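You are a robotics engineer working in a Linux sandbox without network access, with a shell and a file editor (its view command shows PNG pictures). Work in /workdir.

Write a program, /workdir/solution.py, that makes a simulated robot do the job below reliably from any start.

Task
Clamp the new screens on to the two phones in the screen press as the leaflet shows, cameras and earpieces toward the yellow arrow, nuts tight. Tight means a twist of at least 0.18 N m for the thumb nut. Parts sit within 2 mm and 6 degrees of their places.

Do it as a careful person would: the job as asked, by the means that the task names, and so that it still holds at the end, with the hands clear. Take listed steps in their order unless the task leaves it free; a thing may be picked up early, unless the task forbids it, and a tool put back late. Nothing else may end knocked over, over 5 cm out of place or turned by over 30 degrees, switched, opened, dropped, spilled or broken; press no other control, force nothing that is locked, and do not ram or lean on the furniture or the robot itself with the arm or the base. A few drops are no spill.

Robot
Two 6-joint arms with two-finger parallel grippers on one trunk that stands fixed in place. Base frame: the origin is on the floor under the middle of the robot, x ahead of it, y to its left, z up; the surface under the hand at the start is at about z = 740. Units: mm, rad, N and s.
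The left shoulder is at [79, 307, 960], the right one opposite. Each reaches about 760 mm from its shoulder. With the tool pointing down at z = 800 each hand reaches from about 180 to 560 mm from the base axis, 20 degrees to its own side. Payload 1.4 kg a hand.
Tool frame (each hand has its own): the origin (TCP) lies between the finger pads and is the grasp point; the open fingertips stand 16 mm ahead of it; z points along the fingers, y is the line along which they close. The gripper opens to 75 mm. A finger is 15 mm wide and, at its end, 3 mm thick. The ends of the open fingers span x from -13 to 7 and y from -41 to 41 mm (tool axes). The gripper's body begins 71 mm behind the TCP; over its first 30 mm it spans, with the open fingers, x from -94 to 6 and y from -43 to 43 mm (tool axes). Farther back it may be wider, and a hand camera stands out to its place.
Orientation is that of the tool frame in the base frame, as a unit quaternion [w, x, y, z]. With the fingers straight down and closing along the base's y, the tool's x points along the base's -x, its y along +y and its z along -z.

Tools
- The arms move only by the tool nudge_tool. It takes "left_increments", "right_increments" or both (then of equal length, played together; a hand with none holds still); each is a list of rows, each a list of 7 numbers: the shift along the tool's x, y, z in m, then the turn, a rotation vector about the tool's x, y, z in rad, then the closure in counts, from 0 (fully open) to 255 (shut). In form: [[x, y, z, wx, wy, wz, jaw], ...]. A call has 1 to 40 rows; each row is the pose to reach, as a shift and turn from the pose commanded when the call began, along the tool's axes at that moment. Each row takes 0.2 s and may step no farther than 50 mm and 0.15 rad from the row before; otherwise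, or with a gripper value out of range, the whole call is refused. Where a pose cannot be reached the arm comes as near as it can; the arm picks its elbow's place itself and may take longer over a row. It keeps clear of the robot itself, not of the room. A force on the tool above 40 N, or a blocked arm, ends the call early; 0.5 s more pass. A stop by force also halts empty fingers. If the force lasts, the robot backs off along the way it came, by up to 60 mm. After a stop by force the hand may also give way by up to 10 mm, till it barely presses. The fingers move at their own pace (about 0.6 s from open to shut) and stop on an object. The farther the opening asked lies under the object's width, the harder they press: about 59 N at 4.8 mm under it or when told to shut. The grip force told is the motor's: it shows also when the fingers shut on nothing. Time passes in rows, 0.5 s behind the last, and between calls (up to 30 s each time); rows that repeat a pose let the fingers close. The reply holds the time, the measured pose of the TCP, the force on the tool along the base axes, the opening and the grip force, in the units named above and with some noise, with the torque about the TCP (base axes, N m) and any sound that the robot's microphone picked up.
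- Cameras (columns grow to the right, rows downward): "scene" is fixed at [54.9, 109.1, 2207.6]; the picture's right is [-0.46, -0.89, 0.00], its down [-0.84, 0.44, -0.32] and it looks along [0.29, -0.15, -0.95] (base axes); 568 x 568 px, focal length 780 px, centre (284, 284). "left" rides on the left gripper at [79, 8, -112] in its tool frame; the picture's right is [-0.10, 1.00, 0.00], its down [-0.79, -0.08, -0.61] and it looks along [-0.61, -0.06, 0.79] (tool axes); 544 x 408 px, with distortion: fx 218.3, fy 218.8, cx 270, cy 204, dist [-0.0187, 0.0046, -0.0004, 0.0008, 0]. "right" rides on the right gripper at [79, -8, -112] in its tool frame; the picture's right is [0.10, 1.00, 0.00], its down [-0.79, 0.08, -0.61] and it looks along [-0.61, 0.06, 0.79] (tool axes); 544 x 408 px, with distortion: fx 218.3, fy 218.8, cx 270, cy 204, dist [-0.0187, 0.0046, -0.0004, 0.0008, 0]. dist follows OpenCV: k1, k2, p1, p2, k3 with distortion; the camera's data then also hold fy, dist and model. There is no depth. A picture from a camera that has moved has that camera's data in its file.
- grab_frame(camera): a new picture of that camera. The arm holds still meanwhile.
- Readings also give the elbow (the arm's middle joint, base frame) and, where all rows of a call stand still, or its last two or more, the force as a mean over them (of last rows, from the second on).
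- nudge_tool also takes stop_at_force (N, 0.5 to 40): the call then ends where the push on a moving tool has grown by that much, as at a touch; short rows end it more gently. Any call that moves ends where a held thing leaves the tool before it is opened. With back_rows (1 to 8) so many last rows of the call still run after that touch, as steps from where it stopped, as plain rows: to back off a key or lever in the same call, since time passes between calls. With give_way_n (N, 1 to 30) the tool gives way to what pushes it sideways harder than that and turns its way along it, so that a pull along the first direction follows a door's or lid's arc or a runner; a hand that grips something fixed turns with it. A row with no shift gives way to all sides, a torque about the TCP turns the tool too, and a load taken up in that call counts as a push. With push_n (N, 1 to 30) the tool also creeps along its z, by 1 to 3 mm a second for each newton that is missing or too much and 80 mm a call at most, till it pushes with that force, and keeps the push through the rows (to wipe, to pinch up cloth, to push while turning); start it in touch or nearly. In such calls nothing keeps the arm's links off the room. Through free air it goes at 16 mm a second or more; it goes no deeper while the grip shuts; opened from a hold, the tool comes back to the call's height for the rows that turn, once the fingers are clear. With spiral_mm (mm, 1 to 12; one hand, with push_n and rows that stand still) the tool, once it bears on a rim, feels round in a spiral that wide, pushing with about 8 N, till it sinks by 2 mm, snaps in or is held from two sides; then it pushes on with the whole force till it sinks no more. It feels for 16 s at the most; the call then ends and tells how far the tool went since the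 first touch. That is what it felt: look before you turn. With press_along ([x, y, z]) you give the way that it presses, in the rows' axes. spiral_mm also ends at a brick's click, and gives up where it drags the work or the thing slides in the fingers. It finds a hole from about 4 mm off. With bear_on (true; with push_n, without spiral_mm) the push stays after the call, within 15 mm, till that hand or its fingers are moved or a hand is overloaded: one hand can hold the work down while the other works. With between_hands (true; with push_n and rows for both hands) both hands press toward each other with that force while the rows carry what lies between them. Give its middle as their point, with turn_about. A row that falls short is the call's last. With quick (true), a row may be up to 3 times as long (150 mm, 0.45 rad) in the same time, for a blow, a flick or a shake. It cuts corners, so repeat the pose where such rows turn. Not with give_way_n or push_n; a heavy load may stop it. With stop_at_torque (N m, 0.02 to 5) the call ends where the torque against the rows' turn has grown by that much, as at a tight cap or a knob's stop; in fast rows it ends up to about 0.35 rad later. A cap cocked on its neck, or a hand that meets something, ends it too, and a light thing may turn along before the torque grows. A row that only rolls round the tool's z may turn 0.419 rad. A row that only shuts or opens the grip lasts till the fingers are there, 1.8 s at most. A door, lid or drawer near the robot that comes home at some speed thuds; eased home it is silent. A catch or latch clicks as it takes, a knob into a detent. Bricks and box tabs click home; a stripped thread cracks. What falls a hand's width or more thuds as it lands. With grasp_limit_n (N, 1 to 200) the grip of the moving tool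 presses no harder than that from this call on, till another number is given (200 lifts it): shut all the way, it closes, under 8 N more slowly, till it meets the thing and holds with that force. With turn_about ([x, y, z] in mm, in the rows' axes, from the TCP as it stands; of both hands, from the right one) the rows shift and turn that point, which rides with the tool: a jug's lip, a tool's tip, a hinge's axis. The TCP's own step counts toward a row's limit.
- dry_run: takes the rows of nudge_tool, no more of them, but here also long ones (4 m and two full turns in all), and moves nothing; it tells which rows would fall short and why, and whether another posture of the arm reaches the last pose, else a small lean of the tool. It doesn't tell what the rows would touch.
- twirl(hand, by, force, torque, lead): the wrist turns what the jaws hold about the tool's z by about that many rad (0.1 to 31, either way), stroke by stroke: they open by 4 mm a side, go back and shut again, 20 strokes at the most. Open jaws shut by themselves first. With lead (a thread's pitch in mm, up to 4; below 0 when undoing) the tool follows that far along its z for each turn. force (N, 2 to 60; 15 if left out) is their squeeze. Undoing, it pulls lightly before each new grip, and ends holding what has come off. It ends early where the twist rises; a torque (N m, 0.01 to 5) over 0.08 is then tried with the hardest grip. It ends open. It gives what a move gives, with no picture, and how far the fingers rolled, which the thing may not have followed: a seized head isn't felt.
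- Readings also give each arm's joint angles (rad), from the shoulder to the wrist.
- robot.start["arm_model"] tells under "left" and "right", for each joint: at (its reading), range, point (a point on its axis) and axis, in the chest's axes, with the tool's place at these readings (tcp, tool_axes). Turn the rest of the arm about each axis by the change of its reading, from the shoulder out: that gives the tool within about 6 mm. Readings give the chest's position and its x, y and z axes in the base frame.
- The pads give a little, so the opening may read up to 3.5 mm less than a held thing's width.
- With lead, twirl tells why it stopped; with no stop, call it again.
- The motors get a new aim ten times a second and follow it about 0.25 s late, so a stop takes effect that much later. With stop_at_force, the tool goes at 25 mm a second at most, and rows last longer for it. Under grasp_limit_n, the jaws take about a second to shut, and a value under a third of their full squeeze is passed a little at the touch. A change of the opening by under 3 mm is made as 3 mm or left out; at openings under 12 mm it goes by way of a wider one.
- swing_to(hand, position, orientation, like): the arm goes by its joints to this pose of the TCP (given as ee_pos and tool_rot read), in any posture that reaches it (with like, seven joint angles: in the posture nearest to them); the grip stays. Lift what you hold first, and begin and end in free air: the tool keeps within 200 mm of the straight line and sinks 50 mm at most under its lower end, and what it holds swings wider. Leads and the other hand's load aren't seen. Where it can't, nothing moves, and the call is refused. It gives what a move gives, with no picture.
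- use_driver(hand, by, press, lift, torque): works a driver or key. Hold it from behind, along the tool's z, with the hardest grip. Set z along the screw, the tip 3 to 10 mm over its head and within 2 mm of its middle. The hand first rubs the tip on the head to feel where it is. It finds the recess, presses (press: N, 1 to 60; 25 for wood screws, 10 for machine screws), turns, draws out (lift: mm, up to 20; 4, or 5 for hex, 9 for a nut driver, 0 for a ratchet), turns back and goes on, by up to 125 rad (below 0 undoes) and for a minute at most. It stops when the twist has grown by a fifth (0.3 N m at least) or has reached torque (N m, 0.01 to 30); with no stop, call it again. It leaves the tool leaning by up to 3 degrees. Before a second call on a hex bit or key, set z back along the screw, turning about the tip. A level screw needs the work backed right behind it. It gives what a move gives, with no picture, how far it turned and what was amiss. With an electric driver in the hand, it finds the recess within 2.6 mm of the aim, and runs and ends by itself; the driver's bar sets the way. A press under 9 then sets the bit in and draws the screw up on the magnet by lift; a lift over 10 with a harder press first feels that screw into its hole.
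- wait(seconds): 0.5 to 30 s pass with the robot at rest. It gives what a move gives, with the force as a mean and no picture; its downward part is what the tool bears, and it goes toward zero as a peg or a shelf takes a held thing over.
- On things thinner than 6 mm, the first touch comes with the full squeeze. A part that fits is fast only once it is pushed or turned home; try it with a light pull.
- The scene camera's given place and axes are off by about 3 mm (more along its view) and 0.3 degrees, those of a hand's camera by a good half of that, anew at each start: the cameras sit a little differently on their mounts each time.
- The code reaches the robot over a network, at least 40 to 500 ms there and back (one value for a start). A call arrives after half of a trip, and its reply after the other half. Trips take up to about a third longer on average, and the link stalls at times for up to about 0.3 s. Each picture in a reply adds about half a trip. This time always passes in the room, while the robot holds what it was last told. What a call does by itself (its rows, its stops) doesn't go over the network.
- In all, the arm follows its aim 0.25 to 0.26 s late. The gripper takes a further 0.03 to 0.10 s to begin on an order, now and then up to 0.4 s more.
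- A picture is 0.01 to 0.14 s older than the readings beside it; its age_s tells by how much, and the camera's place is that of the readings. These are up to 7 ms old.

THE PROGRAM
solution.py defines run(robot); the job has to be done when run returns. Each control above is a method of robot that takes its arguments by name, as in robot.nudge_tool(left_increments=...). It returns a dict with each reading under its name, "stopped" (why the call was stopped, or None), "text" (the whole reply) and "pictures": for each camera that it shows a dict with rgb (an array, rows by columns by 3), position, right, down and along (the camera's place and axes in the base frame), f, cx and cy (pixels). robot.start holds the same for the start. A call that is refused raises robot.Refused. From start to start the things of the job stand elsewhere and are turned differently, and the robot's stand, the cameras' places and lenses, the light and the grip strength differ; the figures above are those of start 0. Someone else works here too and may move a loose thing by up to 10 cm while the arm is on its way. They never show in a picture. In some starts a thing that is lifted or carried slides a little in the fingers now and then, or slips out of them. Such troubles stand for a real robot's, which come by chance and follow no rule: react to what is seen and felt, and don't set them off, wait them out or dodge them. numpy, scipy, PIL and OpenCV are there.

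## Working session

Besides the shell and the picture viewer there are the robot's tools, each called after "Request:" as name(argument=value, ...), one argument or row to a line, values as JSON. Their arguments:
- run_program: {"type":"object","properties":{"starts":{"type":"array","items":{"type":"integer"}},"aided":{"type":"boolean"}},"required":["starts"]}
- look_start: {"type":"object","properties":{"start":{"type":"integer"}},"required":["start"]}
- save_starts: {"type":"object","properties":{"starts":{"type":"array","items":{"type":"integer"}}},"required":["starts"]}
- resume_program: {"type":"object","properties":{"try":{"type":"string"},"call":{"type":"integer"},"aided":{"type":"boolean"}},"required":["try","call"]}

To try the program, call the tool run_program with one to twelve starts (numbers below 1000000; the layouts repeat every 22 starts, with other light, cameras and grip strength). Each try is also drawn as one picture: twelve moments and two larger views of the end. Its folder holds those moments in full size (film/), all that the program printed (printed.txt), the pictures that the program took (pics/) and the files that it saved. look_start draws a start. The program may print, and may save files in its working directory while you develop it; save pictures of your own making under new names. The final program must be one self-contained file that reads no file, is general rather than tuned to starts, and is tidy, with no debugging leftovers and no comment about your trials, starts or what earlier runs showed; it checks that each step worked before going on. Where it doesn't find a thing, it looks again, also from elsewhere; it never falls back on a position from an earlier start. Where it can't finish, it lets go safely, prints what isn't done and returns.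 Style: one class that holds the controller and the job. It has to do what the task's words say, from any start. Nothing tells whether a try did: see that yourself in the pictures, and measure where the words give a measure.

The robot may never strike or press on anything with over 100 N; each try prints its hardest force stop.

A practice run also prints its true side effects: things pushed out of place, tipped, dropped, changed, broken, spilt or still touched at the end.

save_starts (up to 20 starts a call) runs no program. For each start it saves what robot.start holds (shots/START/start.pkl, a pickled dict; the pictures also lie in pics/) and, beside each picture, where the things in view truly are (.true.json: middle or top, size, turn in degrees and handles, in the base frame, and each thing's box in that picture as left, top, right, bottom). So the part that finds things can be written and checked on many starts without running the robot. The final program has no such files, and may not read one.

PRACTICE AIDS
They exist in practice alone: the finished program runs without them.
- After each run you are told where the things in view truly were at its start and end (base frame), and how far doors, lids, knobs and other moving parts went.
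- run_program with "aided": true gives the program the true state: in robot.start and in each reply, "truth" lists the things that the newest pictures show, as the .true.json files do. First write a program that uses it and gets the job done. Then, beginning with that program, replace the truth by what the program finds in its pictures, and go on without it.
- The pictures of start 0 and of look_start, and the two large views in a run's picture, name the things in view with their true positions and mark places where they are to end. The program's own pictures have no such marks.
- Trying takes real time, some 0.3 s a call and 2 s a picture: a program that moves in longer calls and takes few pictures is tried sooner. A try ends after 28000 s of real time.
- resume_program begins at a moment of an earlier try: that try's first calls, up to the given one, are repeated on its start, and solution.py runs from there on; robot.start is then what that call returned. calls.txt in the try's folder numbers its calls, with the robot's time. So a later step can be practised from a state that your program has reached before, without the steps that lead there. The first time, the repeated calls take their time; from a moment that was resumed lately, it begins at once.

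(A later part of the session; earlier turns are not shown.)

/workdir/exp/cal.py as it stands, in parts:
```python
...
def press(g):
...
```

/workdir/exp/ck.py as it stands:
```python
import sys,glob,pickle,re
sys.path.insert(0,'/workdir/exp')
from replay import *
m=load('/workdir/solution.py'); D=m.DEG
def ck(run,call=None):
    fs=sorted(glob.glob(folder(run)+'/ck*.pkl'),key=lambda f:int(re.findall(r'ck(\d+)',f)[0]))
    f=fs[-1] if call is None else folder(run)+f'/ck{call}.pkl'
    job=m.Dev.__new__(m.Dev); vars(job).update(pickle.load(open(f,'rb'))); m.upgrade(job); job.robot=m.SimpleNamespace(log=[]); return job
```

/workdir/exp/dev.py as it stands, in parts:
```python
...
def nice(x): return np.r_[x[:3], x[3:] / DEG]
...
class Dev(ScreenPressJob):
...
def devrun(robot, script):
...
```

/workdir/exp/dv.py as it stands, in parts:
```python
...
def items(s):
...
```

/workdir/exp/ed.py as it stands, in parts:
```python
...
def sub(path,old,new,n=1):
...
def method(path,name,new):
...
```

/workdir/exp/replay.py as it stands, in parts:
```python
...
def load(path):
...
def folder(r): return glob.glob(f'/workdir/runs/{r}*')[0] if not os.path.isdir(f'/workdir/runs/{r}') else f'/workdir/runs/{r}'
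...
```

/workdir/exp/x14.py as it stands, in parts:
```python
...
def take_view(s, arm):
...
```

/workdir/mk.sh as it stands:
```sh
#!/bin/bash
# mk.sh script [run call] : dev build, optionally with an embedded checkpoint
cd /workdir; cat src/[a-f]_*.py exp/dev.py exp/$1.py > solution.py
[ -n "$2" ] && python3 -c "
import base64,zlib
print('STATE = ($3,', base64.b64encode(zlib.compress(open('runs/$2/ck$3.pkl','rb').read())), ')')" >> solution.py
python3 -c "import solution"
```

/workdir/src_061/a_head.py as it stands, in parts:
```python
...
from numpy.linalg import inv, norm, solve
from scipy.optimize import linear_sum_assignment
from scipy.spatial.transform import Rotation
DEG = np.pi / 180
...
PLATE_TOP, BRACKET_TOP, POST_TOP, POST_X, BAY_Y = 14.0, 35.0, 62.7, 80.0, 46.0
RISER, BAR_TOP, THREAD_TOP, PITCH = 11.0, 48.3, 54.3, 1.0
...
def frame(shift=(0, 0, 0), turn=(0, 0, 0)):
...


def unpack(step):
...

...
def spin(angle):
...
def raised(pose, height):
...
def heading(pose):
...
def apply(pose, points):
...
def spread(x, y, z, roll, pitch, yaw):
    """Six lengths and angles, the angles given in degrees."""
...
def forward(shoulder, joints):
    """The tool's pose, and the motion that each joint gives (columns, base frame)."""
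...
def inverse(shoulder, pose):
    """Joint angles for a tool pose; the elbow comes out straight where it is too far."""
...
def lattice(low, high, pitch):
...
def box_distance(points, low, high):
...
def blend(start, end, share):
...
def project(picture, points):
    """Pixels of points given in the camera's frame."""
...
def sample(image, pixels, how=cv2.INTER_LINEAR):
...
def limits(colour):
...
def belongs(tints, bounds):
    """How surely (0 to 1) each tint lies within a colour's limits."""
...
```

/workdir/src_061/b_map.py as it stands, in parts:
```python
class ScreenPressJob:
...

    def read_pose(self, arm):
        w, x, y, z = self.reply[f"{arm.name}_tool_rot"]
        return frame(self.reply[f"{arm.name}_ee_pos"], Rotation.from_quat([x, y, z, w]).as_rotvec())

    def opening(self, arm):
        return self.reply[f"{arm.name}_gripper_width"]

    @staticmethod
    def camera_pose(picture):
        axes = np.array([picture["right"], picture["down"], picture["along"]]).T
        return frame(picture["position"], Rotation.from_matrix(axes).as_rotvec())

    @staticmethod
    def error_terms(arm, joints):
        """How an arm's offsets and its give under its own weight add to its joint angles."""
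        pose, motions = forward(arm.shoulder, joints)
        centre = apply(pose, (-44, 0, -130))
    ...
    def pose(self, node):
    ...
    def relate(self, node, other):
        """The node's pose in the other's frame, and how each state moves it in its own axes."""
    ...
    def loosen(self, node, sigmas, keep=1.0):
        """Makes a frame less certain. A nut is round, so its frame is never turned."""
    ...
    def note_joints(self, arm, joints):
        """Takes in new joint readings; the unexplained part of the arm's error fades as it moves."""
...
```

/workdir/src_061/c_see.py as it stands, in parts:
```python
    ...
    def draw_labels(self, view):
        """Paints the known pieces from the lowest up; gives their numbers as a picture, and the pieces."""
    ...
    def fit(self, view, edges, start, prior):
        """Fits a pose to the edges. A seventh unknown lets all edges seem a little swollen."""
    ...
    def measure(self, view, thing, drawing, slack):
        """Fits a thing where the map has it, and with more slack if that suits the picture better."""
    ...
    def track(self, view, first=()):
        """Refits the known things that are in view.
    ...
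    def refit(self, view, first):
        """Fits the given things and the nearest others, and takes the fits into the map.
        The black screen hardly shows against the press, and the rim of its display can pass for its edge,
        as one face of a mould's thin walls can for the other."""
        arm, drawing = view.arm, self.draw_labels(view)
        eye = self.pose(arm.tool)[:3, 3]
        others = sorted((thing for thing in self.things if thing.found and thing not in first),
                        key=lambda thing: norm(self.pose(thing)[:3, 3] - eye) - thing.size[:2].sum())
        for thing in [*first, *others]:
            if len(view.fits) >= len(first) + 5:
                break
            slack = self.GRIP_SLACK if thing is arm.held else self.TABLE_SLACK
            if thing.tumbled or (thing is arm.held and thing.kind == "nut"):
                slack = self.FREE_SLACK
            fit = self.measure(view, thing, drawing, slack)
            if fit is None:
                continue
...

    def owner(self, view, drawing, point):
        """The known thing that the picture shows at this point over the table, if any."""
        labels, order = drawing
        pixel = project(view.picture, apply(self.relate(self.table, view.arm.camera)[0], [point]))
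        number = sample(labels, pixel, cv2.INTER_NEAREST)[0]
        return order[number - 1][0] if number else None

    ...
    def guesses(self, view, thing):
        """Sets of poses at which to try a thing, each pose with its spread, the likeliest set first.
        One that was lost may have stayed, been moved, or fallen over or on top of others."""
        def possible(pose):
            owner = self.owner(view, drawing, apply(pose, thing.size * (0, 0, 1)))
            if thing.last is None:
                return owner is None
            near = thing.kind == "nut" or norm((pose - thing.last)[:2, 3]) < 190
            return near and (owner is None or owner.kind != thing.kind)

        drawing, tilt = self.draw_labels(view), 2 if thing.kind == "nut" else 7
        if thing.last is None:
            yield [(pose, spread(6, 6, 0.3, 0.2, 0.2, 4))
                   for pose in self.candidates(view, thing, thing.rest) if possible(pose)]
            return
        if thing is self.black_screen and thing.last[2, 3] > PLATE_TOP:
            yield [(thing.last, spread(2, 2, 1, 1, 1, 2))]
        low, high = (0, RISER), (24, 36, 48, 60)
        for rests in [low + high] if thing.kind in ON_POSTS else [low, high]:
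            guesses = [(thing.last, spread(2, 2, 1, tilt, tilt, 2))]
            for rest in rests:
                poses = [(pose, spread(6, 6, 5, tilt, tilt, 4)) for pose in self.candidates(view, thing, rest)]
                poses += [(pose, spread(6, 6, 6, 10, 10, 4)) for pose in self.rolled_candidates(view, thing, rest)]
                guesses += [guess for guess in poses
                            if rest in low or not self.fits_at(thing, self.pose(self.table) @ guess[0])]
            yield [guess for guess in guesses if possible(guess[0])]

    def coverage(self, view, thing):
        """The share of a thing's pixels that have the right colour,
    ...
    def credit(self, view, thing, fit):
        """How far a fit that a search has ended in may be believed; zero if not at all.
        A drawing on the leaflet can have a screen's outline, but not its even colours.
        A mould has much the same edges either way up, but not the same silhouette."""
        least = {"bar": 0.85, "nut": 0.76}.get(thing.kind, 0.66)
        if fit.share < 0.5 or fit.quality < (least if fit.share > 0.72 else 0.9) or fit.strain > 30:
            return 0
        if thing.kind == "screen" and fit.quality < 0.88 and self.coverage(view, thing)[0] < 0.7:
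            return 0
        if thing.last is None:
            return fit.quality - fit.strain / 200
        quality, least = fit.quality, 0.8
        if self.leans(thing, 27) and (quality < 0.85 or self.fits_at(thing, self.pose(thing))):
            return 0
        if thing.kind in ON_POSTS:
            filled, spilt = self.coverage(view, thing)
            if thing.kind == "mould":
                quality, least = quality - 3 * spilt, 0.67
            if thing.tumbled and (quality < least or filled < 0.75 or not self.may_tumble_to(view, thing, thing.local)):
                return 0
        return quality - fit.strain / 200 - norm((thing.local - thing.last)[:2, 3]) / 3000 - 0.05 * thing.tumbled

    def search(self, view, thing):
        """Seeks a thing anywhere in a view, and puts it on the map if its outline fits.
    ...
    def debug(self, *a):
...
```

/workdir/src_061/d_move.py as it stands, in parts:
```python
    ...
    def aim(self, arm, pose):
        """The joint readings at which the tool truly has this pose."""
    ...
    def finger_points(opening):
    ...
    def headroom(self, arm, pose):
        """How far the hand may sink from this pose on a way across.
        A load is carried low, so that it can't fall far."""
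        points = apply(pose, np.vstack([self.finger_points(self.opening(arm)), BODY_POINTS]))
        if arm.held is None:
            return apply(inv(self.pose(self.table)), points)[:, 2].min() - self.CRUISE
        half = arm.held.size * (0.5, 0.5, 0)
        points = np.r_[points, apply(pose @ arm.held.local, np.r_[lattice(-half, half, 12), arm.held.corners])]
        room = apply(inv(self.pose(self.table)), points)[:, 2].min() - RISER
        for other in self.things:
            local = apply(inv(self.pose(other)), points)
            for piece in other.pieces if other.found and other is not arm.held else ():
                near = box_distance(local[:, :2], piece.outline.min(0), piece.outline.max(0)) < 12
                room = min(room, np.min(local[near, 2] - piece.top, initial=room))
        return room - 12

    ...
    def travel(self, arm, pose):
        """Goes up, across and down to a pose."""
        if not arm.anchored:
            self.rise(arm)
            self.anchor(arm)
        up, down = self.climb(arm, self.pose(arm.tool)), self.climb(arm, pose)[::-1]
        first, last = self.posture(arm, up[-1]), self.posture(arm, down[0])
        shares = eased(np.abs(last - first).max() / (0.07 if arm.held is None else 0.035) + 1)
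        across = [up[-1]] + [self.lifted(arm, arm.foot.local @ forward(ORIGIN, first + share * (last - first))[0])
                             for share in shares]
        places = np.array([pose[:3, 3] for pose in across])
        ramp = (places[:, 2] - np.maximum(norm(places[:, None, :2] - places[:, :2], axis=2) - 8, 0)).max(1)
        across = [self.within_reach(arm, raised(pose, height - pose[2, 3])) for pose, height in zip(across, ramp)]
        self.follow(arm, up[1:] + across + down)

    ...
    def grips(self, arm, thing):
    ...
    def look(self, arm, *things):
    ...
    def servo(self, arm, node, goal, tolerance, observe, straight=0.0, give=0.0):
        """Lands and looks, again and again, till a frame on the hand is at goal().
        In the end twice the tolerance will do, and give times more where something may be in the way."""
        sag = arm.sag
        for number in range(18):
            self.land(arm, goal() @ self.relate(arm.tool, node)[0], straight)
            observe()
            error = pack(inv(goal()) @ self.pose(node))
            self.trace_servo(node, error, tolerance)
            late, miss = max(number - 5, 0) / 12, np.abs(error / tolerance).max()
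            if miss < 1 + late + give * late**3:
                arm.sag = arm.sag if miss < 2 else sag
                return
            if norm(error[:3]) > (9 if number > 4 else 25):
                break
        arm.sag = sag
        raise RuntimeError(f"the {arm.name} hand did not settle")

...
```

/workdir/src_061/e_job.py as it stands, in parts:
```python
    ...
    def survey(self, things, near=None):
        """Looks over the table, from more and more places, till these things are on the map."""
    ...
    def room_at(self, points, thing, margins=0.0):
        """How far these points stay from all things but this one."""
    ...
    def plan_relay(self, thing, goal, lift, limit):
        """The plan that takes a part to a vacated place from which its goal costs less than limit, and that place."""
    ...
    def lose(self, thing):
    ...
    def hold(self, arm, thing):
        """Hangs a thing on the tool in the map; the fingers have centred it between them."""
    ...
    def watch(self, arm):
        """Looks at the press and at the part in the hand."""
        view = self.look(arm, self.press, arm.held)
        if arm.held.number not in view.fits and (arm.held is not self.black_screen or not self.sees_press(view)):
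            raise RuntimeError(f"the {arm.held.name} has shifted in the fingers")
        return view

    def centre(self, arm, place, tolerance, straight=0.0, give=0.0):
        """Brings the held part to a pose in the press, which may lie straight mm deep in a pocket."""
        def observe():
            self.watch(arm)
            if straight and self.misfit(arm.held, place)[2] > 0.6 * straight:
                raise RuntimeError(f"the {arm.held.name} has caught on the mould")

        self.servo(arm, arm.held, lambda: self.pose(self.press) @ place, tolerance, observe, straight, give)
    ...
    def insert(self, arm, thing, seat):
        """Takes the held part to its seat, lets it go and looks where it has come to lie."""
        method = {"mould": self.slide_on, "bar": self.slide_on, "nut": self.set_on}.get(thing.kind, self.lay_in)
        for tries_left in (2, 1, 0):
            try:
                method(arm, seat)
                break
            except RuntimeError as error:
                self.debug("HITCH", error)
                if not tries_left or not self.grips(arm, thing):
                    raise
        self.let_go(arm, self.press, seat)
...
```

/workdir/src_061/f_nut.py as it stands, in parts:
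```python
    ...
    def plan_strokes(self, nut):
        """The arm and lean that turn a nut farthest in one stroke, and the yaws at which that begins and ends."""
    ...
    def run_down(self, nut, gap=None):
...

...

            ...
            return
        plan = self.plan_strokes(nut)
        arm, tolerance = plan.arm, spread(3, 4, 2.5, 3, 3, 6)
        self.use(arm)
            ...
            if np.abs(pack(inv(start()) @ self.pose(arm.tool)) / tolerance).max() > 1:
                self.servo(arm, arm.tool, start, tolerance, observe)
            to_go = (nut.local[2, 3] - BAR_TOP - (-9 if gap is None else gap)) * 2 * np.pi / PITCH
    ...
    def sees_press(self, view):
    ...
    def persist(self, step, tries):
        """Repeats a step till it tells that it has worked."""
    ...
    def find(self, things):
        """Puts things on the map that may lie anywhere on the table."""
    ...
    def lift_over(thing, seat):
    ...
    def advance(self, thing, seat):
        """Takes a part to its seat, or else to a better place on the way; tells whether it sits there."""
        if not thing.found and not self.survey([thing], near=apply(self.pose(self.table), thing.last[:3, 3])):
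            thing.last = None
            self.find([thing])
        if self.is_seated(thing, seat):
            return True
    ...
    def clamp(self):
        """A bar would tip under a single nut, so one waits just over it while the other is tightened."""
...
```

```bash
cd /workdir && ./mk.sh x5 && cat > exp/tr1.py <<'E'
from ck import *
import numpy as np
def trial(run,call,shift=(0,0)):
    job=ck(run,call); nut=[n for n in job.nuts if not n.done][0]
    nut=max([n for n in job.nuts if not n.done],key=lambda n:job.pose(n)[0,3])
    nut.local=m.frame((*shift,0))@nut.local
    seat=m.frame((-80,46,m.THREAD_TOP)); goal=job.pose(job.press)@seat
    r=job.plan_relay(nut,goal,job.lift_over(nut,seat),np.inf)
    if not r: return
    plan,place=r; arm=plan.arm
    arm.joints=job.aim(arm,job.pose(nut)@plan.grip); job.reply[arm.name+'_gripper_width']=26; job.hold(arm,nut); arm.anchored=True
    out=[]; job.follow=lambda a,p: out.extend(p)
    job.travel(arm,m.raised(job.pose(job.table)@place,15)@np.linalg.inv(nut.local))
    pts=np.vstack([job.finger_points(26),m.BODY_POINTS,m.apply(nut.local,nut.corners)])
    worst=min((job.room_at(m.apply(m.blend(a,b,s),pts),nut),tuple(m.blend(a,b,s)[:3,3].round())) for a,b in zip(out,out[1:]) for s in np.linspace(0,1,8))
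    print(shift,round(plan.lean/D),len(out),'stride',max(np.linalg.norm((a-b)[:2,3]) for a,b in zip(out,out[1:])).round(),'room',round(worst[0],1),np.array(worst[1]))
    return out
for s in [(0,0),(-4,0),(-8,3),(2,-4)]:
    out=trial('063_start169',409,s)
print(np.array([p[:3,3] for p in out]).round().T)
E
cd exp && python3 tr1.py
```

```text
(0, 0) 45 30 stride 36.0 room 5.6 [ 526. -101.  835.]
(-4, 0) 44 30 stride 36.0 room 6.3 [ 524. -100.  835.]
(-8, 3) 43 30 stride 36.0 room 6.7 [523. -98. 835.]
(2, -4) 46 30 stride 36.0 room 5.7 [ 526. -103.  834.]
[[ 717.  717.  717.  717.  716.  713.  708.  700.  690.  677.  661.  643.  621.  597.  571.  543.  514.  485.  456.  429.  403.  381.  361.  346.  335.  328.  326.  326.  326.  326.]
 [ 135.  135.  135.  135.  133.  126.  114.   99.   80.   58.   34.    8.  -18.  -43.  -68.  -91. -112. -130. -145. -157. -167. -175. -181. -184. -187. -188. -189. -189. -189. -189.]
 [ 769.  781.  786.  786.  786.  786.  787.  787.  787.  787.  787.  788.  801.  819.  847.  847.  825.  824.  814.  804.  804.  792.  791.  806.  809.  809.  808.  787.  783.  779.]]
```

```bash
cd /workdir && cat > exp/pv.py <<'E'
from ck import *
import numpy as np, json, cv2
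def view_of(job,run,no):
    f=glob.glob(folder(run)+f'/pics/{no:03d}_*.png')[0]; name=f.split('_')[-1][:-4]
    pic={**json.load(open(f[:-4]+'.json')),'rgb':cv2.imread(f)[...,::-1]}
    job.robot=m.SimpleNamespace(log=[],grab_frame=lambda camera:{'pictures':{camera:pic}})
    return job.take_view([a for a in job.arms if a.name==name][0])
def flush(job):
    print('\n'.join(l[4:] for l in job.lines)); job.lines.clear()
E
cat > exp/bs1.py <<'E'
from pv import *
job=ck('063_start170',111); s=job.black_screen; job.lose(s)
job.reply['left_gripper_width']=75
seat=m.frame((*job.moulds[0].local[:2,3],28.4))
for no in (156,158,161,163,173,176,186,188,191,201,203,206,209,221,223):
    v=view_of(job,'061_start170',no); s.found=False; job.track(v); job.lines.clear()
    for parent,sig in ((job.table,m.spread(2,2,1,1,1,2)),(job.press,m.spread(1.5,1.5,.3,.3,.3,1))):
        s.parent=parent; s.local=job.relate(job.press,parent)[0]@seat; s.found=True; job.loosen(s,sig,keep=0)
        f=job.measure(v,s,job.draw_labels(v),np.zeros(6))
        s.local=s.local@m.unpack(f.step)
        print(no,f'{f.share:.2f} q{f.quality:.2f} s{f.strain:.0f}',m.nice(f.step),np.round(job.coverage(v,s),2)*100,end=' || ')
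    print()
E
cd exp && python3 bs1.py
```

```text
156 0.90 q0.76 s1 [-0.5  0.3  0.6  0.2 -0.8 -0.1] [94. 22.] || 156 0.90 q0.76 s1 [-0.4  0.3  0.2  0.  -0.2 -0.1] [95. 22.] || 
158 0.88 q0.75 s0 [-0.2  0.6  0.1 -0.  -0.1  0.5] [93. 29.] || 158 0.88 q0.75 s0 [-0.1  0.5  0.  -0.  -0.   0.5] [94. 29.] || 
161 0.90 q0.19 s5 [ 5.6  2.5  0.7  0.2 -0.1  2.3] [88. 31.] || 161 0.90 q0.17 s2 [-1.9  0.9  0.1  0.   0.1 -1. ] [89. 31.] || 
163 0.76 q0.25 s5 [ 4.6 -2.4  0.5  0.   0.3  3. ] [65. 20.] || 163 0.76 q0.18 s5 [ 3.6 -2.1  0.7 -0.1 -0.1  1.2] [66. 19.] || 
173 0.85 q0.27 s3 [-4.   1.5 -1.1 -0.2  0.5  1. ] [47. 21.] || 173 0.85 q0.31 s1 [ 0.6  2.   0.4 -0.   0.   0.3] [46. 21.] || 
176 0.72 q0.23 s4 [-2.4  5.2 -1.3  0.2 -0.1  1.5] [50. 18.] || 176 0.72 q0.28 s4 [-1.7  3.4 -1.   0.2 -0.  -0.9] [48. 17.] || 
186 0.87 q0.23 s5 [ 0.1 -4.6  1.2 -0.3  0.3  3.3] [12. 23.] || 186 0.87 q0.09 s2 [ 1.1 -3.1  0.9 -0.2 -0.   0.4] [14. 22.] || 
188 0.74 q0.18 s0 [0.6 0.2 0.  0.  0.  0.1] [16. 27.] || 188 0.74 q0.20 s0 [ 0.5 -0.2  0.1 -0.  -0.   0.4] [16. 27.] || 
191 0.68 q0.30 s5 [ 0.2 -3.5 -0.1  0.3  0.2  3.7] [10. 21.] || 191 0.68 q0.15 s3 [ 0.2 -2.4  0.6 -0.1  0.   1.2] [12. 22.] || 
201 0.83 q0.09 s1 [-1.8 -2.5  0.4 -0.  -0.  -0.6] [19. 22.] || 201 0.83 q0.08 s2 [-1.8 -2.2  0.6 -0.1  0.  -0.6] [19. 22.] || 
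203 0.76 q0.34 s11 [ 6.5 -4.9  4.6 -0.4 -1.5  2.2] [14. 18.] || 203 0.76 q0.27 s11 [ 6.6 -0.9  4.4 -0.3 -1.   0.3] [20. 19.] || 
206 0.83 q0.11 s2 [ 0.4 -4.3  0.7 -0.  -0.  -0.4] [14. 22.] || 206 0.83 q0.10 s2 [-2.  -2.9  0.8 -0.1  0.1 -0.2] [17. 22.] || 
209 0.77 q0.37 s11 [ 7.4 -3.3  3.6  0.1 -1.8  1. ] [16. 20.] || 209 0.77 q0.31 s15 [ 7.5 -3.3  4.1 -0.3 -0.7  0.6] [15. 18.] || 
221 0.83 q0.14 s1 [-0.4 -1.5  0.4 -0.1 -0.1 -1.4] [18. 22.] || 221 0.83 q0.12 s0 [-0.2 -1.1  0.4 -0.1 -0.  -0.2] [18. 22.] || 
223 0.77 q0.21 s3 [ 0.2 -5.4  0.4  0.2 -0.   0.9] [12. 21.] || 223 0.77 q0.10 s2 [ 0.1 -3.2  0.4 -0.1 -0.1 -0.7] [16. 20.] || 
```

```bash
cd /workdir/exp && cat > bs2.py <<'E'
from pv import *
job=ck('063_start170',111); s=job.black_screen; job.lose(s)
job.reply['left_gripper_width']=75; ims=[]
for no in (156,158,161,163):
    v=view_of(job,'061_start170',no); s.found=False; job.track(v); flush(job); print(job.pose(job.press)[:3,3],job.arms[1].errors/D, job.arms[1].joints, len(job.arms[1].mounts))
E
python3 bs2.py
```

```text
      see pre:0.93/8 blumou:0.95/1 redmou:0.93/0M redpho:0.91/0 nut:0.95/0 
[419.   44.5 740.5] [ 0.   0.2  0.6 -3.7 -0.9  0.6  0.   0.3 -0.4  0.9 -0.3  0. ] [-0.4  0.9 -0.7  1.4  0.  -0.4] 24
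      see bar:0.98/9 redpho:0.88/6 pad:1.00/0 pad:1.00/3 nut:0.93/0 
[418.8  44.6 740.5] [ 0.   0.2  0.6 -3.7 -0.9  0.5  0.   0.3 -0.4  1.1 -0.3  0. ] [-0.4  0.6 -0.3  1.3  0.  -0.5] 25
      see  
[418.8  44.6 740.5] [ 0.   0.2  0.6 -3.7 -0.9  0.5  0.   0.3 -0.4  1.1 -0.3  0. ] [-0.4  0.6 -0.2  1.2  0.  -1.1] 26
      see  
[418.8  44.6 740.5] [ 0.   0.2  0.6 -3.7 -0.9  0.5  0.   0.3 -0.4  1.1 -0.3  0. ] [-0.4  0.7 -0.2  1.1  0.  -0.5] 27
```

```bash
cd /workdir/exp && sed -i 's/^    job.robot=m.Simple/    for a in job.arms: a.mounts=[np.mean(a.mounts,0)]*30\n    job.robot=m.Simple/' pv.py && python3 bs1.py
```

```text
156 0.90 q0.76 s1 [-0.5  0.3  0.6  0.2 -0.8 -0.1] [94. 22.] || 156 0.90 q0.76 s1 [-0.5  0.3  0.2  0.  -0.2 -0.1] [95. 22.] || 
158 0.88 q0.75 s0 [-0.1  0.5 -0.1  0.  -0.1  0.4] [93. 28.] || 158 0.88 q0.75 s0 [-0.1  0.5 -0.  -0.  -0.   0.4] [93. 29.] || 
161 0.87 q0.92 s1 [-0.6 -0.3  0.9  0.6  0.1 -0. ] [94. 22.] || 161 0.87 q0.92 s1 [-0.5 -0.1  0.2  0.1 -0.  -0.1] [95. 23.] || 
163 0.88 q0.64 s0 [-0.2  0.3 -0.1  0.1  0.2  0.2] [94. 18.] || 163 0.88 q0.66 s0 [-0.3  0.3 -0.   0.   0.   0.2] [93. 17.] || 
173 0.89 q0.64 s1 [-1.1  0.9  0.2  0.1 -0.8  0.1] [95. 23.] || 173 0.89 q0.63 s1 [-1.   0.9  0.1  0.  -0.2  0.1] [95. 23.] || 
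176 0.85 q0.64 s0 [-0.4  0.9 -0.3  0.  -0.3 -0.1] [92. 17.] || 176 0.85 q0.66 s1 [-0.5  0.8 -0.  -0.  -0.1 -0. ] [92. 17.] || 
186 0.90 q0.66 s1 [-1.2 -0.5  0.3  0.1 -0.5  0.2] [95. 23.] || 186 0.90 q0.66 s1 [-1.1 -0.5  0.1  0.  -0.1  0.2] [95. 23.] || 
188 0.88 q0.77 s0 [-0.6  0.1 -0.1 -0.  -0.2  0.4] [93. 29.] || 188 0.88 q0.79 s0 [-0.5  0.1 -0.  -0.  -0.   0.4] [93. 29.] || 
191 0.89 q0.85 s1 [-1.1 -0.1  0.5  0.  -0.2  0.5] [94. 23.] || 191 0.89 q0.85 s1 [-1.  -0.2  0.1  0.  -0.1  0.5] [94. 23.] || 
201 0.90 q0.78 s1 [-1.1 -0.3  0.   0.3 -1.   0.4] [95. 23.] || 201 0.90 q0.77 s1 [-1.1 -0.3  0.1  0.  -0.2  0.3] [95. 23.] || 
203 0.85 q0.85 s0 [-0.5 -0.5 -0.2  0.1 -0.2  0.4] [95. 20.] || 203 0.85 q0.84 s0 [-0.5 -0.5 -0.   0.  -0.1  0.4] [95. 20.] || 
206 0.90 q0.85 s1 [-1.1 -0.4  0.5  0.4 -0.8  0.3] [95. 23.] || 206 0.90 q0.89 s1 [-1.1 -0.4  0.1  0.  -0.2  0.3] [96. 23.] || 
209 0.88 q0.86 s0 [-0.6 -0.4 -0.2  0.2 -0.3  0.3] [94. 21.] || 209 0.88 q0.86 s0 [-0.6 -0.4 -0.   0.  -0.1  0.3] [94. 21.] || 
221 0.89 q0.83 s1 [-1.2 -0.5  0.2  0.4 -0.5  0.4] [96. 23.] || 221 0.89 q0.83 s1 [-1.2 -0.5  0.1  0.  -0.1  0.4] [96. 23.] || 
223 0.88 q0.80 s1 [-1.1 -0.4  0.3  0.1 -0.6  0.6] [94. 23.] || 223 0.88 q0.82 s1 [-1.  -0.4  0.1  0.  -0.1  0.5] [95. 23.] || 
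```

```bash
cd /workdir && python3 - <<'E'
import glob,re,collections
n=0; c=collections.Counter(); ex=[]
for f in sorted(glob.glob('runs/0[4-6]*/dev.txt')):
    L=open(f).read().splitlines(); down=False
    for a,b in zip(L,L[1:]):
        if 'PICK' in a: down=False
        if 'DOWN' in a: down=True
        if ' see ' in a and ' servo ' in b and 'tool' not in b and not down:
            n+=1; fits=re.findall(r'(\w+):([\d.]+)/',a); k=len(fits); c[(k,'pre' in dict(fits))]+=1
            if k<3: ex.append((f[5:17],a[:70]))
print(n,sorted(c.items())); print(*ex[:8],sep='\n')
E
cd exp; cat > mp1.py <<'E'
from pv import *
job=ck('063_start169',442); job.reply['right_gripper_width']=40
for no in (569,571,576,578,580,583,587,590,592,594,596,641):
    v=view_of(job,'061_start169',no); job.track(v,(job.press,)); print(no,end=''); flush(job)
E
python3 mp1.py
```

```text
1897 [((2, True), 1), ((3, False), 1), ((4, False), 67), ((4, True), 10), ((5, False), 76), ((5, True), 165), ((6, False), 165), ((6, True), 159), ((7, False), 369), ((7, True), 884)]
('049_start112', '[295]       see pre:0.82/0 nut:0.97/0 [ -0.2   0.7  21.8 133.5 120.6  ')
569      see nut:0.86/1 
571      see nut:0.91/0 
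576      see  
578      see  
580      see  
583      see  
587      see  
590      see  
592      see  
594      see  
596      see nut:0.82/5 
641      see  
```

```bash
cd /workdir && sed -n 264,312p src/a_head.py && cat > /tmp/e1.py <<'E'
import sys; sys.path.insert(0,'/workdir/exp')
from ed import *
sub('a_','from scipy.optimize','from scipy.ndimage import maximum_filter1d\nfrom scipy.optimize')
sub('d_','''        """Goes up, across and down to a pose."""''','''        """Goes up, across and down to a pose. The hand rises for an obstacle a full row before it."""''')
sub('d_','''        ramp = (places[:, 2] - np.maximum(norm(places[:, None, :2] - places[:, :2], axis=2) - 8, 0)).max(1)
''','''        apart = norm(places[:, None, :2] - places[:, :2], axis=2)
        ramp = (maximum_filter1d(places[:, 2], 3) - np.maximum(apart - 8, 0)).max(1)
''')
sub('d_','''[:, 2].min() - RISER
''','''[:, 2].min() - (RISER if self.press.found else self.CRUISE)
''')
sub('c_','''        if thing is self.black_screen and thing.last[2, 3] > PLATE_TOP:
            yield [(thing.last, spread(2, 2, 1, 1, 1, 2))]
''','''        if thing is self.press:
            yield [(pose, spread(5, 5, 0.3, 0.2, 0.2, 3)) for pose in self.press_candidates(view)]
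            return
        if thing is self.black_screen and thing.last[2, 3] > PLATE_TOP:
            phone = self.phones[0]
            yield [(raised(self.relate(phone, self.table)[0], phone.size[2]), spread(2, 2, 1, 1, 1, 2))]
''')
sub('c_','''or fallen over or on top of others."""''','''or fallen over, on top of others or into its place."""''')
sub('c_','''    def owner(self''','''    def press_candidates(self, view):
        """The pose near its last one, if any, at which the colours of the press and its contents suit the picture."""
        points = lattice((-112, -102, 0), (112, 102, 0), 7)
        colours = np.full(len(points), "wood", object)
        for thing in [self.press] + [thing for thing in self.things if thing.done]:
            pose = self.relate(thing, self.press)[0]
            for piece in thing.pieces:
                under = box_distance(apply(inv(pose), points)[:, :2], piece.outline.min(0), piece.outline.max(0)) < 0
                under &= points[:, 2] <= pose[2, 3] + piece.top
                points[under, 2], colours[under] = pose[2, 3] + piece.top, piece.colour
        poses = np.array([frame(shift) @ self.press.last @ spin(yaw * DEG)
                          for shift in lattice((-120, -120, 0), (120, 120, 0), 6) for yaw in range(-48, 49, 4)])
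        seen, scores = self.relate(self.table, view.arm.camera)[0] @ poses, []
        for colour in set(colours) - {None}:
            like = np.where(view.free > 0, belongs(view.tints, limits(colour)), 0.3).astype(np.float32)
            some = points[colours == colour]
            scores.append(np.mean([sample(like, project(view.picture, seen[:, :3] @ (*point, 1))[None])[0]
                                   for point in some[::1 + len(some) // 30]], 0))
        score = np.mean(scores, 0)
        return [poses[score.argmax()]] if score.max() > 0.5 else []

    def owner(self''')
sub('c_','''        least = {"bar": 0.85, "nut": 0.76}.get(thing.kind, 0.66)
''','''        least = {"bar": 0.85, "nut": 0.76}.get(thing.kind, 0.66)
        if thing is self.press and thing.last is not None:
            return fit.quality * (fit.quality > least)
''')
E
python3 /tmp/e1.py && ./mk.sh x5 && cd exp && cat > mp2.py <<'E'
from pv import *
import time
for no in (569,576,583,587,590,592,594,596,599,624,641,650,653,658,703,717):
    job=ck('063_start169',442); job.reply['right_gripper_width']=job.reply['left_gripper_width']=75 if no>588 else 30
    job.lose(job.press)
    v=view_of(job,'061_start169',no); t=time.time(); c=job.press_candidates(v); t=time.time()-t
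    job.search(v,job.press); print(no,round(t,1),[(p[:2,3],round(m.heading(p)/D)) for p in c],job.press.found and (job.pose(job.press)[:2,3],round(m.heading(job.pose(job.press))/D)),end='')
    if job.press.found: job.track(v)
    print(' '.join(l[4:].strip()[-75 if 'see' in l else -13:] for l in job.lines)); job.lines.clear()
E
python3 mp2.py
```

```text
def blend(start, end, share):
    step = pack(inv(start) @ end)
    return start @ unpack(share * step)


def project(picture, points):
    """Pixels of points given in the camera's frame."""
    x, y = np.moveaxis(points[..., :2] / np.maximum(points[..., 2:], 5), -1, 0)
    k1, k2, p1, p2, k3 = picture.get("dist", np.zeros(5))
    r = np.minimum(x * x + y * y, 4)
    bulge = 1 + r * (k1 + r * (k2 + r * k3)) + 2 * np.clip(p1 * y + p2 * x, -0.01, 0.01)
    return np.stack([picture["f"] * (x * bulge + p2 * r) + picture["cx"] - 0.5,
                     picture.get("fy", picture["f"]) * (y * bulge + p1 * r) + picture["cy"] - 0.5], -1)


def sample(image, pixels, how=cv2.INTER_LINEAR):
    pixels = pixels.astype(np.float32)
    if pixels.ndim == 2:
        return sample(image, pixels[None], how)[0]
    return cv2.remap(image, pixels[..., 0], pixels[..., 1], how)


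def limits(colour):
    bounds = np.array(COLOURS[colour], np.float32)
    bounds[:, 2] = np.log(bounds[:, 2] + 2) / 4
    return bounds


def belongs(tints, bounds):
    """How surely (0 to 1) each tint lies within a colour's limits."""
    margin = np.minimum(tints - bounds[..., 0, :], bounds[..., 1, :] - tints)
    return np.clip(0.5 + np.minimum(np.minimum(margin[..., 0], margin[..., 1]), margin[..., 2]) / 0.1, 0, 1)


def contrast(inner, outer):
    step = norm(inner - outer, axis=-1)
    return step / (step + 0.12 * norm(inner + outer, axis=-1) + 0.005)


def fill(image, pixels, value):
    cv2.fillPoly(image, [np.round(pixels * 8).astype(np.int32)], value, shift=3)


def hull(pixels):
    return cv2.convexHull(pixels.astype(np.float32))[:, 0]


def select(edges, chosen):
    return SimpleNamespace(**{name: values[chosen] for name, values in vars(edges).items()})Traceback (most recent call last):
  File "/workdir/exp/mp2.py", line 6, in <module>
    v=view_of(job,'061_start169',no); t=time.time(); c=job.press_candidates(v); t=time.time()-t
                                                       ~~~~~~~~~~~~~~~~~~~~^^^
  File "/workdir/solution.py", line 804, in press_candidates
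    scores.append(np.mean([sample(like, project(view.picture, seen[:, :3] @ (*point, 1))[None])[0]
                           ~~~~~~^^^^^^^^^^^^^^^^^^^^^^^^^^^^^^^^^^^^^^^^^^^^^^^^^^^^^^^^^^^^^^
  File "/workdir/solution.py", line 284, in sample
    return cv2.remap(image, pixels[..., 0], pixels[..., 1], how)
           ~~~~~~~~~^^^^^^^^^^^^^^^^^^^^^^^^^^^^^^^^^^^^^^^^^^^^
cv2.error: OpenCV(4.12.0) /io/opencv/modules/imgproc/src/imgwarp.cpp:1713: error: (-215:Assertion failed) dst.cols < SHRT_MAX && dst.rows < SHRT_MAX && src.cols < SHRT_MAX && src.rows < SHRT_MAX in function 'remap'
```

```bash
cd /workdir && cat > /tmp/e2.py <<'E'
import sys; sys.path.insert(0,'/workdir/exp')
from ed import *
sub('c_','''        poses = np.array([frame(shift) @ self.press.last @ spin(yaw * DEG)
                          for shift in lattice((-120, -120, 0), (120, 120, 0), 6) for yaw in range(-48, 49, 4)])
''','''        shifts = np.array([frame(shift) for shift in lattice((-120, -120, 0), (120, 120, 0), 6)])
        poses = shifts[:, None] @ self.press.last @ [spin(yaw * DEG) for yaw in range(-48, 49, 4)]
''')
sub('c_','''seen[:, :3] @ (*point, 1))[None])[0]''','''seen[..., :3, :] @ (*point, 1)))''')
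sub('c_','''        return [poses[score.argmax()]] if''','''        return [poses.reshape(-1, 4, 4)[score.argmax()]] if''')
sub('c_','''        score = np.mean(scores, 0)
''','''        score = np.mean(scores, 0)
        self.debug("press score", round(float(score.max()), 2))
''')
E
python3 /tmp/e2.py && ./mk.sh x5 && cd exp && python3 mp2.py
```

```text
569 0.4 [] Falsess score 0.34 ss score 0.34
576 0.4 [] Falsess score 0.47 ss score 0.47
583 0.4 [] Falsess score 0.44 ss score 0.44
587 0.5 [(array([447.4, -89.8]), -24)] (array([448.2, -90.2]), -24)ss score 0.51 ss score 0.51 ] 0.41 0.78 4 see pre:0.79/0 bar:0.96/1M blumou:0.83/1M bar:0.89/0 pad:1.00/2M
590 0.5 [(array([447.4, -83.8]), -24)] (array([445.1, -89.5]), -24)ss score 0.55 ss score 0.55 ] 0.39 0.78 2 see pre:0.80/0 bar:1.00/0 blumou:0.83/0 pad:1.00/0M bar:0.99/0M
592 0.5 [(array([447.4, -83.8]), -20)] (array([444.3, -87. ]), -24)ss score 0.55 ss score 0.55 ] 0.35 0.97 3 see pre:0.96/0 bar:1.00/0 blumou:0.90/0 bar:0.99/0M redmou:0.69/0
594 0.5 [] Falsess score 0.44 ss score 0.44
596 0.5 [(array([447.4, -83.8]), -20)] (array([446.1, -88.8]), -24)ss score 0.55 ss score 0.55 ] 0.37 0.96 3 see pre:0.96/0 bar:0.98/0 blumou:0.74/0 pad:0.98/0M bar:0.91/0
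599 0.5 [] Falsess score 0.45 ss score 0.45
624 0.5 [] Falsess score 0.45 ss score 0.45
641 0.5 [(array([447.4, -83.8]), -24)] (array([445.6, -89.2]), -24)ss score 0.53 ss score 0.53 ] 0.34 0.90 2 see pre:0.91/0 bar:0.97/0 blumou:0.79/0 bar:1.00/0M redmou:0.74/0
650 0.4 [(array([441.4, -83.8]), -20)] (array([443.7, -89.3]), -24)ss score 0.52 ss score 0.52 ] 0.32 0.96 3 see pre:0.95/0 bar:1.00/0 blumou:0.84/0 redmou:0.64/0 pad:1.00/0
653 0.4 [(array([447.4, -83.8]), -20)] (array([447. , -86.6]), -23)ss score 0.61 ss score 0.61 ] 0.35 0.95 2 see pre:0.93/0 bar:0.98/0 blumou:0.81/0 bar:0.96/0M pad:1.00/0M
658 0.4 [(array([447.4, -89.8]), -24)] (array([446.4, -90.2]), -24)ss score 0.58 ss score 0.58 ] 0.40 0.81 0 see pre:0.81/0 bar:0.99/0 bar:1.00/0 redmou:0.62/0 blumou:0.60/0
703 0.4 [] Falsess score 0.46 ss score 0.46
717 0.5 [] Falsess score 0.15 ss score 0.15
```

```bash
cd /workdir && python3 - <<'E'
import glob,re,collections
n=0; ex=[]; c=collections.Counter()
for f in sorted(glob.glob('runs/0[3-6]*/dev.txt')):
    L=open(f).read().splitlines(); down=False; done={'pre'}
    if not any('SEATED' in l and 'mould' in l for l in L): continue
    for a,b in zip(L,L[1:]):
        if 'PICK' in a: down=False
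        if 'DOWN' in a: down=True
        if 'SEATED' in a and ('mould' in a or 'phone' in a or 'screen' in a): done.add(''.join(w[:3] for w in a.split()[2:4]))
        if 'PICK bar' in a: done.add('pad')
        if 'PICK nut' in a: done.add('bar')
        if ' see ' in a and (' servo ' in b and 'tool' not in b or 'SUNK' in b or 'LOWERED' in b) and not down:
            n+=1; fits=dict(re.findall(r'(\w+):([\d.]+)/',a)); k=len(done&set(fits)); c[k]+=1
            if not k or (k==1 and 'pre' in fits and float(fits['pre'])<.62): ex.append((f[5:17],a[:100]))
print(n,sorted(c.items()),len(ex)); print(*ex[:12],sep='\n')
E
cat > /tmp/e3.py <<'E'
import sys; sys.path.insert(0,'/workdir/exp')
from ed import *
sub('c_','score.max() > 0.5 else','score.max() > 0.4 else')
sub('c_','''for pose in self.press_candidates(view)]''','''for pose in [thing.last, *self.press_candidates(view)]]''')
sub('c_','''        others = sorted((thing for thing in self.things if thing.found and thing not in first),
                        key=lambda thing: norm(self.pose(thing)[:3, 3] - eye) - thing.size[:2].sum())
''','''        others = [thing for thing in self.things
                  if thing.found and thing not in first and (self.press.found or thing.parent is not self.press)]
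        others.sort(key=lambda thing: norm(self.pose(thing)[:3, 3] - eye) - thing.size[:2].sum())
''')
method('e_','watch','''
    def sight_press(self, arm, thing):
        """Looks at the press and at a thing in it or over it, and takes the press off the map if it has gone."""
        view = self.look(arm, self.press, thing)
        if not any(number == self.press.number or self.nodes[number].parent is self.press for number in view.fits):
            self.lose(self.press)
            raise RuntimeError("the press is not where it was")
        return view

    def watch(self, arm):
        """Looks at the press and at the part in the hand."""
        if arm.held.number not in self.sight_press(arm, arm.held).fits and arm.held is not self.black_screen:
            raise RuntimeError(f"the {arm.held.name} has shifted in the fingers")
''')
sub('e_','if not tries_left or not self.grips(arm, thing):','if not (tries_left and self.grips(arm, thing) and self.press.found):')
method('f_','sees_press','')
sub('f_','''        def observe():
            if not self.sees_press(self.look(arm, self.press, nut)):
                raise RuntimeError("the press is not where it was")

''','')
sub('f_','''            observe()
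''','''            self.sight_press(arm, nut)
''')
sub('f_','start, tolerance, observe)','start, tolerance, partial(self.sight_press, arm, nut))')
sub('f_','''        plan = self.plan_strokes(nut)
''','''        self.find_again(self.press)
        plan = self.plan_strokes(nut)
''')
sub('f_','''        if not thing.found and not self.survey([thing], near=apply(self.pose(self.table), thing.last[:3, 3])):
            thing.last = None
            self.find([thing])
''','''        self.find_again(self.press)
        self.find_again(thing)
''')
sub('f_','''    @staticmethod
    def lift_over''','''    def find_again(self, thing):
        """Seeks a thing that was lost near its last place first, and then anywhere."""
        if not thing.found and not self.survey([thing], near=apply(self.pose(self.table), thing.last[:3, 3])):
            thing.last = None
            self.find([thing])

    @staticmethod
    def lift_over''')
E
python3 /tmp/e3.py && grep -n "sees_press\|= self.watch" src/*.py; ./mk.sh x5 && cd exp && python3 mp2.py | cut -c1-150
```

```text
7194 [(0, 5), (1, 882), (2, 1161), (3, 2597), (4, 1376), (5, 1172), (6, 1)] 5
('042_start17/', '[98]       see blumou:0.98/0 redmou:0.95/0 blascr:0.95/0 nut:0.98/0 nut:0.97/0 nut:0.87/0 [ -4.5  -0')
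('042_start17/', '[100]       see blumou:0.97/0 redmou:0.97/0 blascr:0.95/0 nut:0.99/0 nut:0.94/0 nut:0.83/0 [ -4.5  -')
('042_start17/', '[102]       see blumou:0.98/0 redmou:0.93/0 blascr:0.96/0 nut:0.99/0 nut:0.91/0 nut:0.90/0 [ -4.4  -')
('044_start21/', '[46]       see blumou:0.94/0 redmou:0.91/0 blascr:0.99/1 nut:0.76/0 nut:0.68/0 [ -3.9  -0.1  17.6  -')
('044_start21/', '[48]       see blumou:0.95/0 redmou:0.92/0 blascr:0.94/0 nut:0.96/0 nut:1.00/0 [ -3.9  -0.1  17.6  -')
569 0.4 [] Falsess score 0.34 ss score 0.34
576 0.5 [(array([441.4, -83.8]), -24)] (array([443.6, -87.1]), -23)ss score 0.47 ss score 0.47 ] 0.38 0.73 1 see pre:0.80/0 bar:0.74/0 blumou:0.70/0 p
583 0.5 [(array([441.4, -89.8]), -24)] (array([444.8, -88.6]), -24)ss score 0.44 ss score 0.44 ] 0.33 0.87 1 see pre:0.89/0 bar:0.61/0 blumou:0.69/0 p
587 0.5 [(array([447.4, -89.8]), -24)] (array([448.2, -90.2]), -24)ss score 0.51 ss score 0.51 ] 0.41 0.78 4 see pre:0.79/0 bar:0.96/1M blumou:0.83/1M
590 0.5 [(array([447.4, -83.8]), -24)] (array([445.1, -89.5]), -24)ss score 0.55 ss score 0.55 ] 0.39 0.78 2 see pre:0.80/0 bar:1.00/0 blumou:0.83/0 p
592 0.5 [(array([447.4, -83.8]), -20)] (array([444.3, -87. ]), -24)ss score 0.55 ss score 0.55 ] 0.35 0.97 3 see pre:0.96/0 bar:1.00/0 blumou:0.90/0 b
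594 0.5 [(array([447.4, -89.8]), -24)] (array([447.9, -90.2]), -24)ss score 0.44 ss score 0.44 ] 0.33 0.96 1 see pre:0.98/0 bar:1.00/0 blumou:0.77/0 p
596 0.5 [(array([447.4, -83.8]), -20)] (array([446.1, -88.8]), -24)ss score 0.55 ss score 0.55 ] 0.37 0.96 3 see pre:0.96/0 bar:0.98/0 blumou:0.74/0 p
599 0.5 [(array([423.4, -77.8]), -20)] (array([436.4, -81.4]), -20)ss score 0.45 ss score 0.45 ] 0.30 0.54 8 ] 0.30 0.73 8 see pre:0.82/1 bar:0.67/2 r
624 0.4 [(array([441.4, -83.8]), -20)] (array([443.8, -89.6]), -24)ss score 0.45 ss score 0.45 ] 0.37 0.92 3 see pre:0.97/0 bar:0.98/0 bar:1.00/0 redm
641 0.5 [(array([447.4, -83.8]), -24)] (array([445.6, -89.2]), -24)ss score 0.53 ss score 0.53 ] 0.34 0.90 2 see pre:0.91/0 bar:0.97/0 blumou:0.79/0 b
650 0.4 [(array([441.4, -83.8]), -20)] (array([443.7, -89.3]), -24)ss score 0.52 ss score 0.52 ] 0.32 0.96 3 see pre:0.95/0 bar:1.00/0 blumou:0.84/0 r
653 0.4 [(array([447.4, -83.8]), -20)] (array([447. , -86.6]), -23)ss score 0.61 ss score 0.61 ] 0.35 0.95 2 see pre:0.93/0 bar:0.98/0 blumou:0.81/0 b
658 0.4 [(array([447.4, -89.8]), -24)] (array([446.4, -90.2]), -24)ss score 0.58 ss score 0.58 ] 0.40 0.81 0 see pre:0.81/0 bar:0.99/0 bar:1.00/0 redm
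703 0.5 [(array([447.4, -71.8]), -12)] Falsess score 0.46 ss score 0.46
717 0.5 [] Falsess score 0.15 ss score 0.15
```

```bash
cd /workdir && grep -v drive runs/044_start21/dev.txt | sed -n '/^\[4[2-9]\]/p;/^\[5[0-4]\]/p' | cut -c1-110; grep -v drive runs/042_start17/dev.txt | sed -n '/^\[9[2-9]\]/p;/^\[10[0-6]\]/p' | cut -c1-110
```

```text
[42]       see pre:0.94/0 blumou:0.89/0 redmou:0.93/0 blascr:0.88/0 whiscr:0.94/0 nut:0.90/0 [ -3.9  -0.1  17.
[42]    servo blue mould [-0.8 -0.3 -2.1  0.1  0.3  0.3] 1.0
[44]       see pre:1.00/0 blumou:0.92/0 redmou:0.95/0 blascr:0.85/1 whiscr:0.85/0 nut:0.73/0 [ -3.9  -0.1  17.
[44] SUNK blue mould [-0.4 -0.5 -5.6  0.   0.3  0.2] F [array([1.4, 1.4, 0.3]), array([4.2, 1.2, 0.4])]
[46]       see blumou:0.94/0 redmou:0.91/0 blascr:0.99/1 nut:0.76/0 nut:0.68/0 [ -3.9  -0.1  17.6  -0.3 165.2 
[46] LOWERED blue mould [-1.  -0.2 23.1 -0.3  0.3  0. ] F [array([-7. , -3.6,  0.2]), array([ 3.3, -0.2,  0.6]
[48]       see blumou:0.95/0 redmou:0.92/0 blascr:0.94/0 nut:0.96/0 nut:1.00/0 [ -3.9  -0.1  17.6  -0.3 165.2 
[48] LOWERED blue mould [-0.9 -0.3  0.3 -0.1  0.  -0. ] F [array([-3.1, -1.3,  2.1]), array([2.1, 1.6, 0.6])]
[50]    jaws 50.4 50.3 0.1
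[52]       see pre:0.98/0 blumou:0.96/0 redmou:0.92/0 blascr:0.83/0 nut:0.98/0 whiscr:0.94/0 nut:0.80/0 
[52] SEATED blue mould [-0.4 -0.1  0.3  0.2 -0.  -0.2] F [array([-0.6,  0.4, -1.4]), array([2.4, 0.5, 1. ])]
[52] PICK red phone right lean 5 cost 2 [-0.9  0.  16. ] at [ 416.7 -396.4  747.6]
[54]       see redpho:0.88/0 pre:1.00/0 whiscr:0.99/0 pad:1.00/0 redmou:0.94/0 blumou:0.78/0 
[92]       see pre:0.98/0 blumou:0.97/0 redmou:0.95/0 blascr:0.81/0 nut:0.91/0 nut:0.99/0 nut:0.94/0 [ -4.5  -
[92]    servo blue mould [ 0.6  0.2 -2.   0.   0.   0. ] 0.7
[94]       see pre:0.98/0 blumou:0.93/0 redmou:0.91/0 blascr:0.90/1 nut:1.00/0 nut:0.98/0 nut:0.92/0 [ -4.5  -
[94] SUNK blue mould [-0.4 -0.2 -4.4 -0.   0.1  0.1] F [array([-1.4,  0.4,  0.8]), array([3.1, 0.6, 0.9])]
[96]       see pre:0.97/0 blumou:0.95/0M redmou:0.94/0 blascr:0.98/0 nut:0.99/0 nut:0.99/0 nut:0.89/0 [ -4.5  
[96] LOWERED blue mould [-0.4 -0.3 31.   0.1 -0.2  0. ] F [array([-0.2,  0.1,  1. ]), array([3.8, 1.4, 0.9])]
[98]       see blumou:0.98/0 redmou:0.95/0 blascr:0.95/0 nut:0.98/0 nut:0.97/0 nut:0.87/0 [ -4.5  -0.   16.5  
[98] LOWERED blue mould [-0.5 -0.7  1.7 -0.2  0.2 -0.1] F [array([1.1, 0.2, 3.3]), array([2.5, 0.4, 0.5])]
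[100]       see blumou:0.97/0 redmou:0.97/0 blascr:0.95/0 nut:0.99/0 nut:0.94/0 nut:0.83/0 [ -4.5  -0.   16.5 
[100] LOWERED blue mould [-0.4 -0.7  1.6  0.   0.  -0. ] F [array([3.5, 1.6, 2.9]), array([2.9, 0.7, 0.4])]
[102]       see blumou:0.98/0 redmou:0.93/0 blascr:0.96/0 nut:0.99/0 nut:0.91/0 nut:0.90/0 [ -4.4  -0.   16.5 
[102] LOWERED blue mould [ 0.9 -0.5  1.6 -0.1 -0.3 -0. ] F [array([-0.1, -0.3,  3. ]), array([2.4, 0.6, 0.9])]
[104]    jaws 50.4 50.2 0.0
[106]       see pre:0.98/0 blumou:0.86/0 redmou:0.95/0 blascr:0.99/1 nut:0.94/0 nut:0.98/0 nut:0.90/0 
[106] SEATED blue mould [ 0.4 -0.3  0.2  0.2 -0.1  0.1] F [array([-1. , -0.6, -2. ]), array([2.8, 1.3, 0.7])]
[106] PICK red phone right lean 5 cost 1 [-0.9  0.  16. ] at [ 402.9 -383.7  745.9]
```

```bash
cd /workdir && cat > /tmp/e4.py <<'E'
import sys; sys.path.insert(0,'/workdir/exp')
from ed import *
method('e_','watch','''
    def watch(self, arm, threaded=False):
        """Looks at the press and at the part in the hand; one that is far down its posts may hide the press."""
        view = self.look(arm, self.press, arm.held) if threaded else self.sight_press(arm, arm.held)
        if arm.held.number not in view.fits and arm.held is not self.black_screen:
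            raise RuntimeError(f"the {arm.held.name} has shifted in the fingers")
''')
sub('e_','''            self.watch(arm)
            self.debug("lowered", thing, seat)
''','''            self.watch(arm, threaded=True)
            self.debug("lowered", thing, seat)
''')
E
grep -q threaded src/e_job.py || python3 /tmp/e4.py; grep -n "threaded\|sight_press\|find_again" src/*.py
cat > exp/x15.py <<'E'
def rest(job):
    nut = [n for n in job.nuts if not n.done][0]
    job.persist(partial(job.advance, nut, frame((-POST_X, BAY_Y, THREAD_TOP))), 12); nut.done = True
    job.clamp()
Dev.assemble = rest
def script(job):
    job.reply = job.robot.start
    for arm in job.arms:
        job.note_joints(arm, inverse(arm.shoulder, job.read_pose(arm)))
        arm.command, arm.anchored = forward(arm.shoulder, arm.joints + arm.sag)[0], False
    job.run()
def run(robot): devrun(robot, script)
E
./mk.sh x15 063_start169 442
```

```text
src/e_job.py:458:    def sight_press(self, arm, thing):
src/e_job.py:466:    def watch(self, arm, threaded=False):
src/e_job.py:468:        view = self.look(arm, self.press, arm.held) if threaded else self.sight_press(arm, arm.held)
src/e_job.py:510:            self.watch(arm, threaded=True)
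src/f_nut.py:54:        self.find_again(self.press)
src/f_nut.py:61:            self.sight_press(arm, nut)
src/f_nut.py:64:                self.servo(arm, arm.tool, start, tolerance, partial(self.sight_press, arm, nut))
src/f_nut.py:145:    def find_again(self, thing):
src/f_nut.py:190:        self.find_again(self.press)
src/f_nut.py:191:        self.find_again(thing)
```

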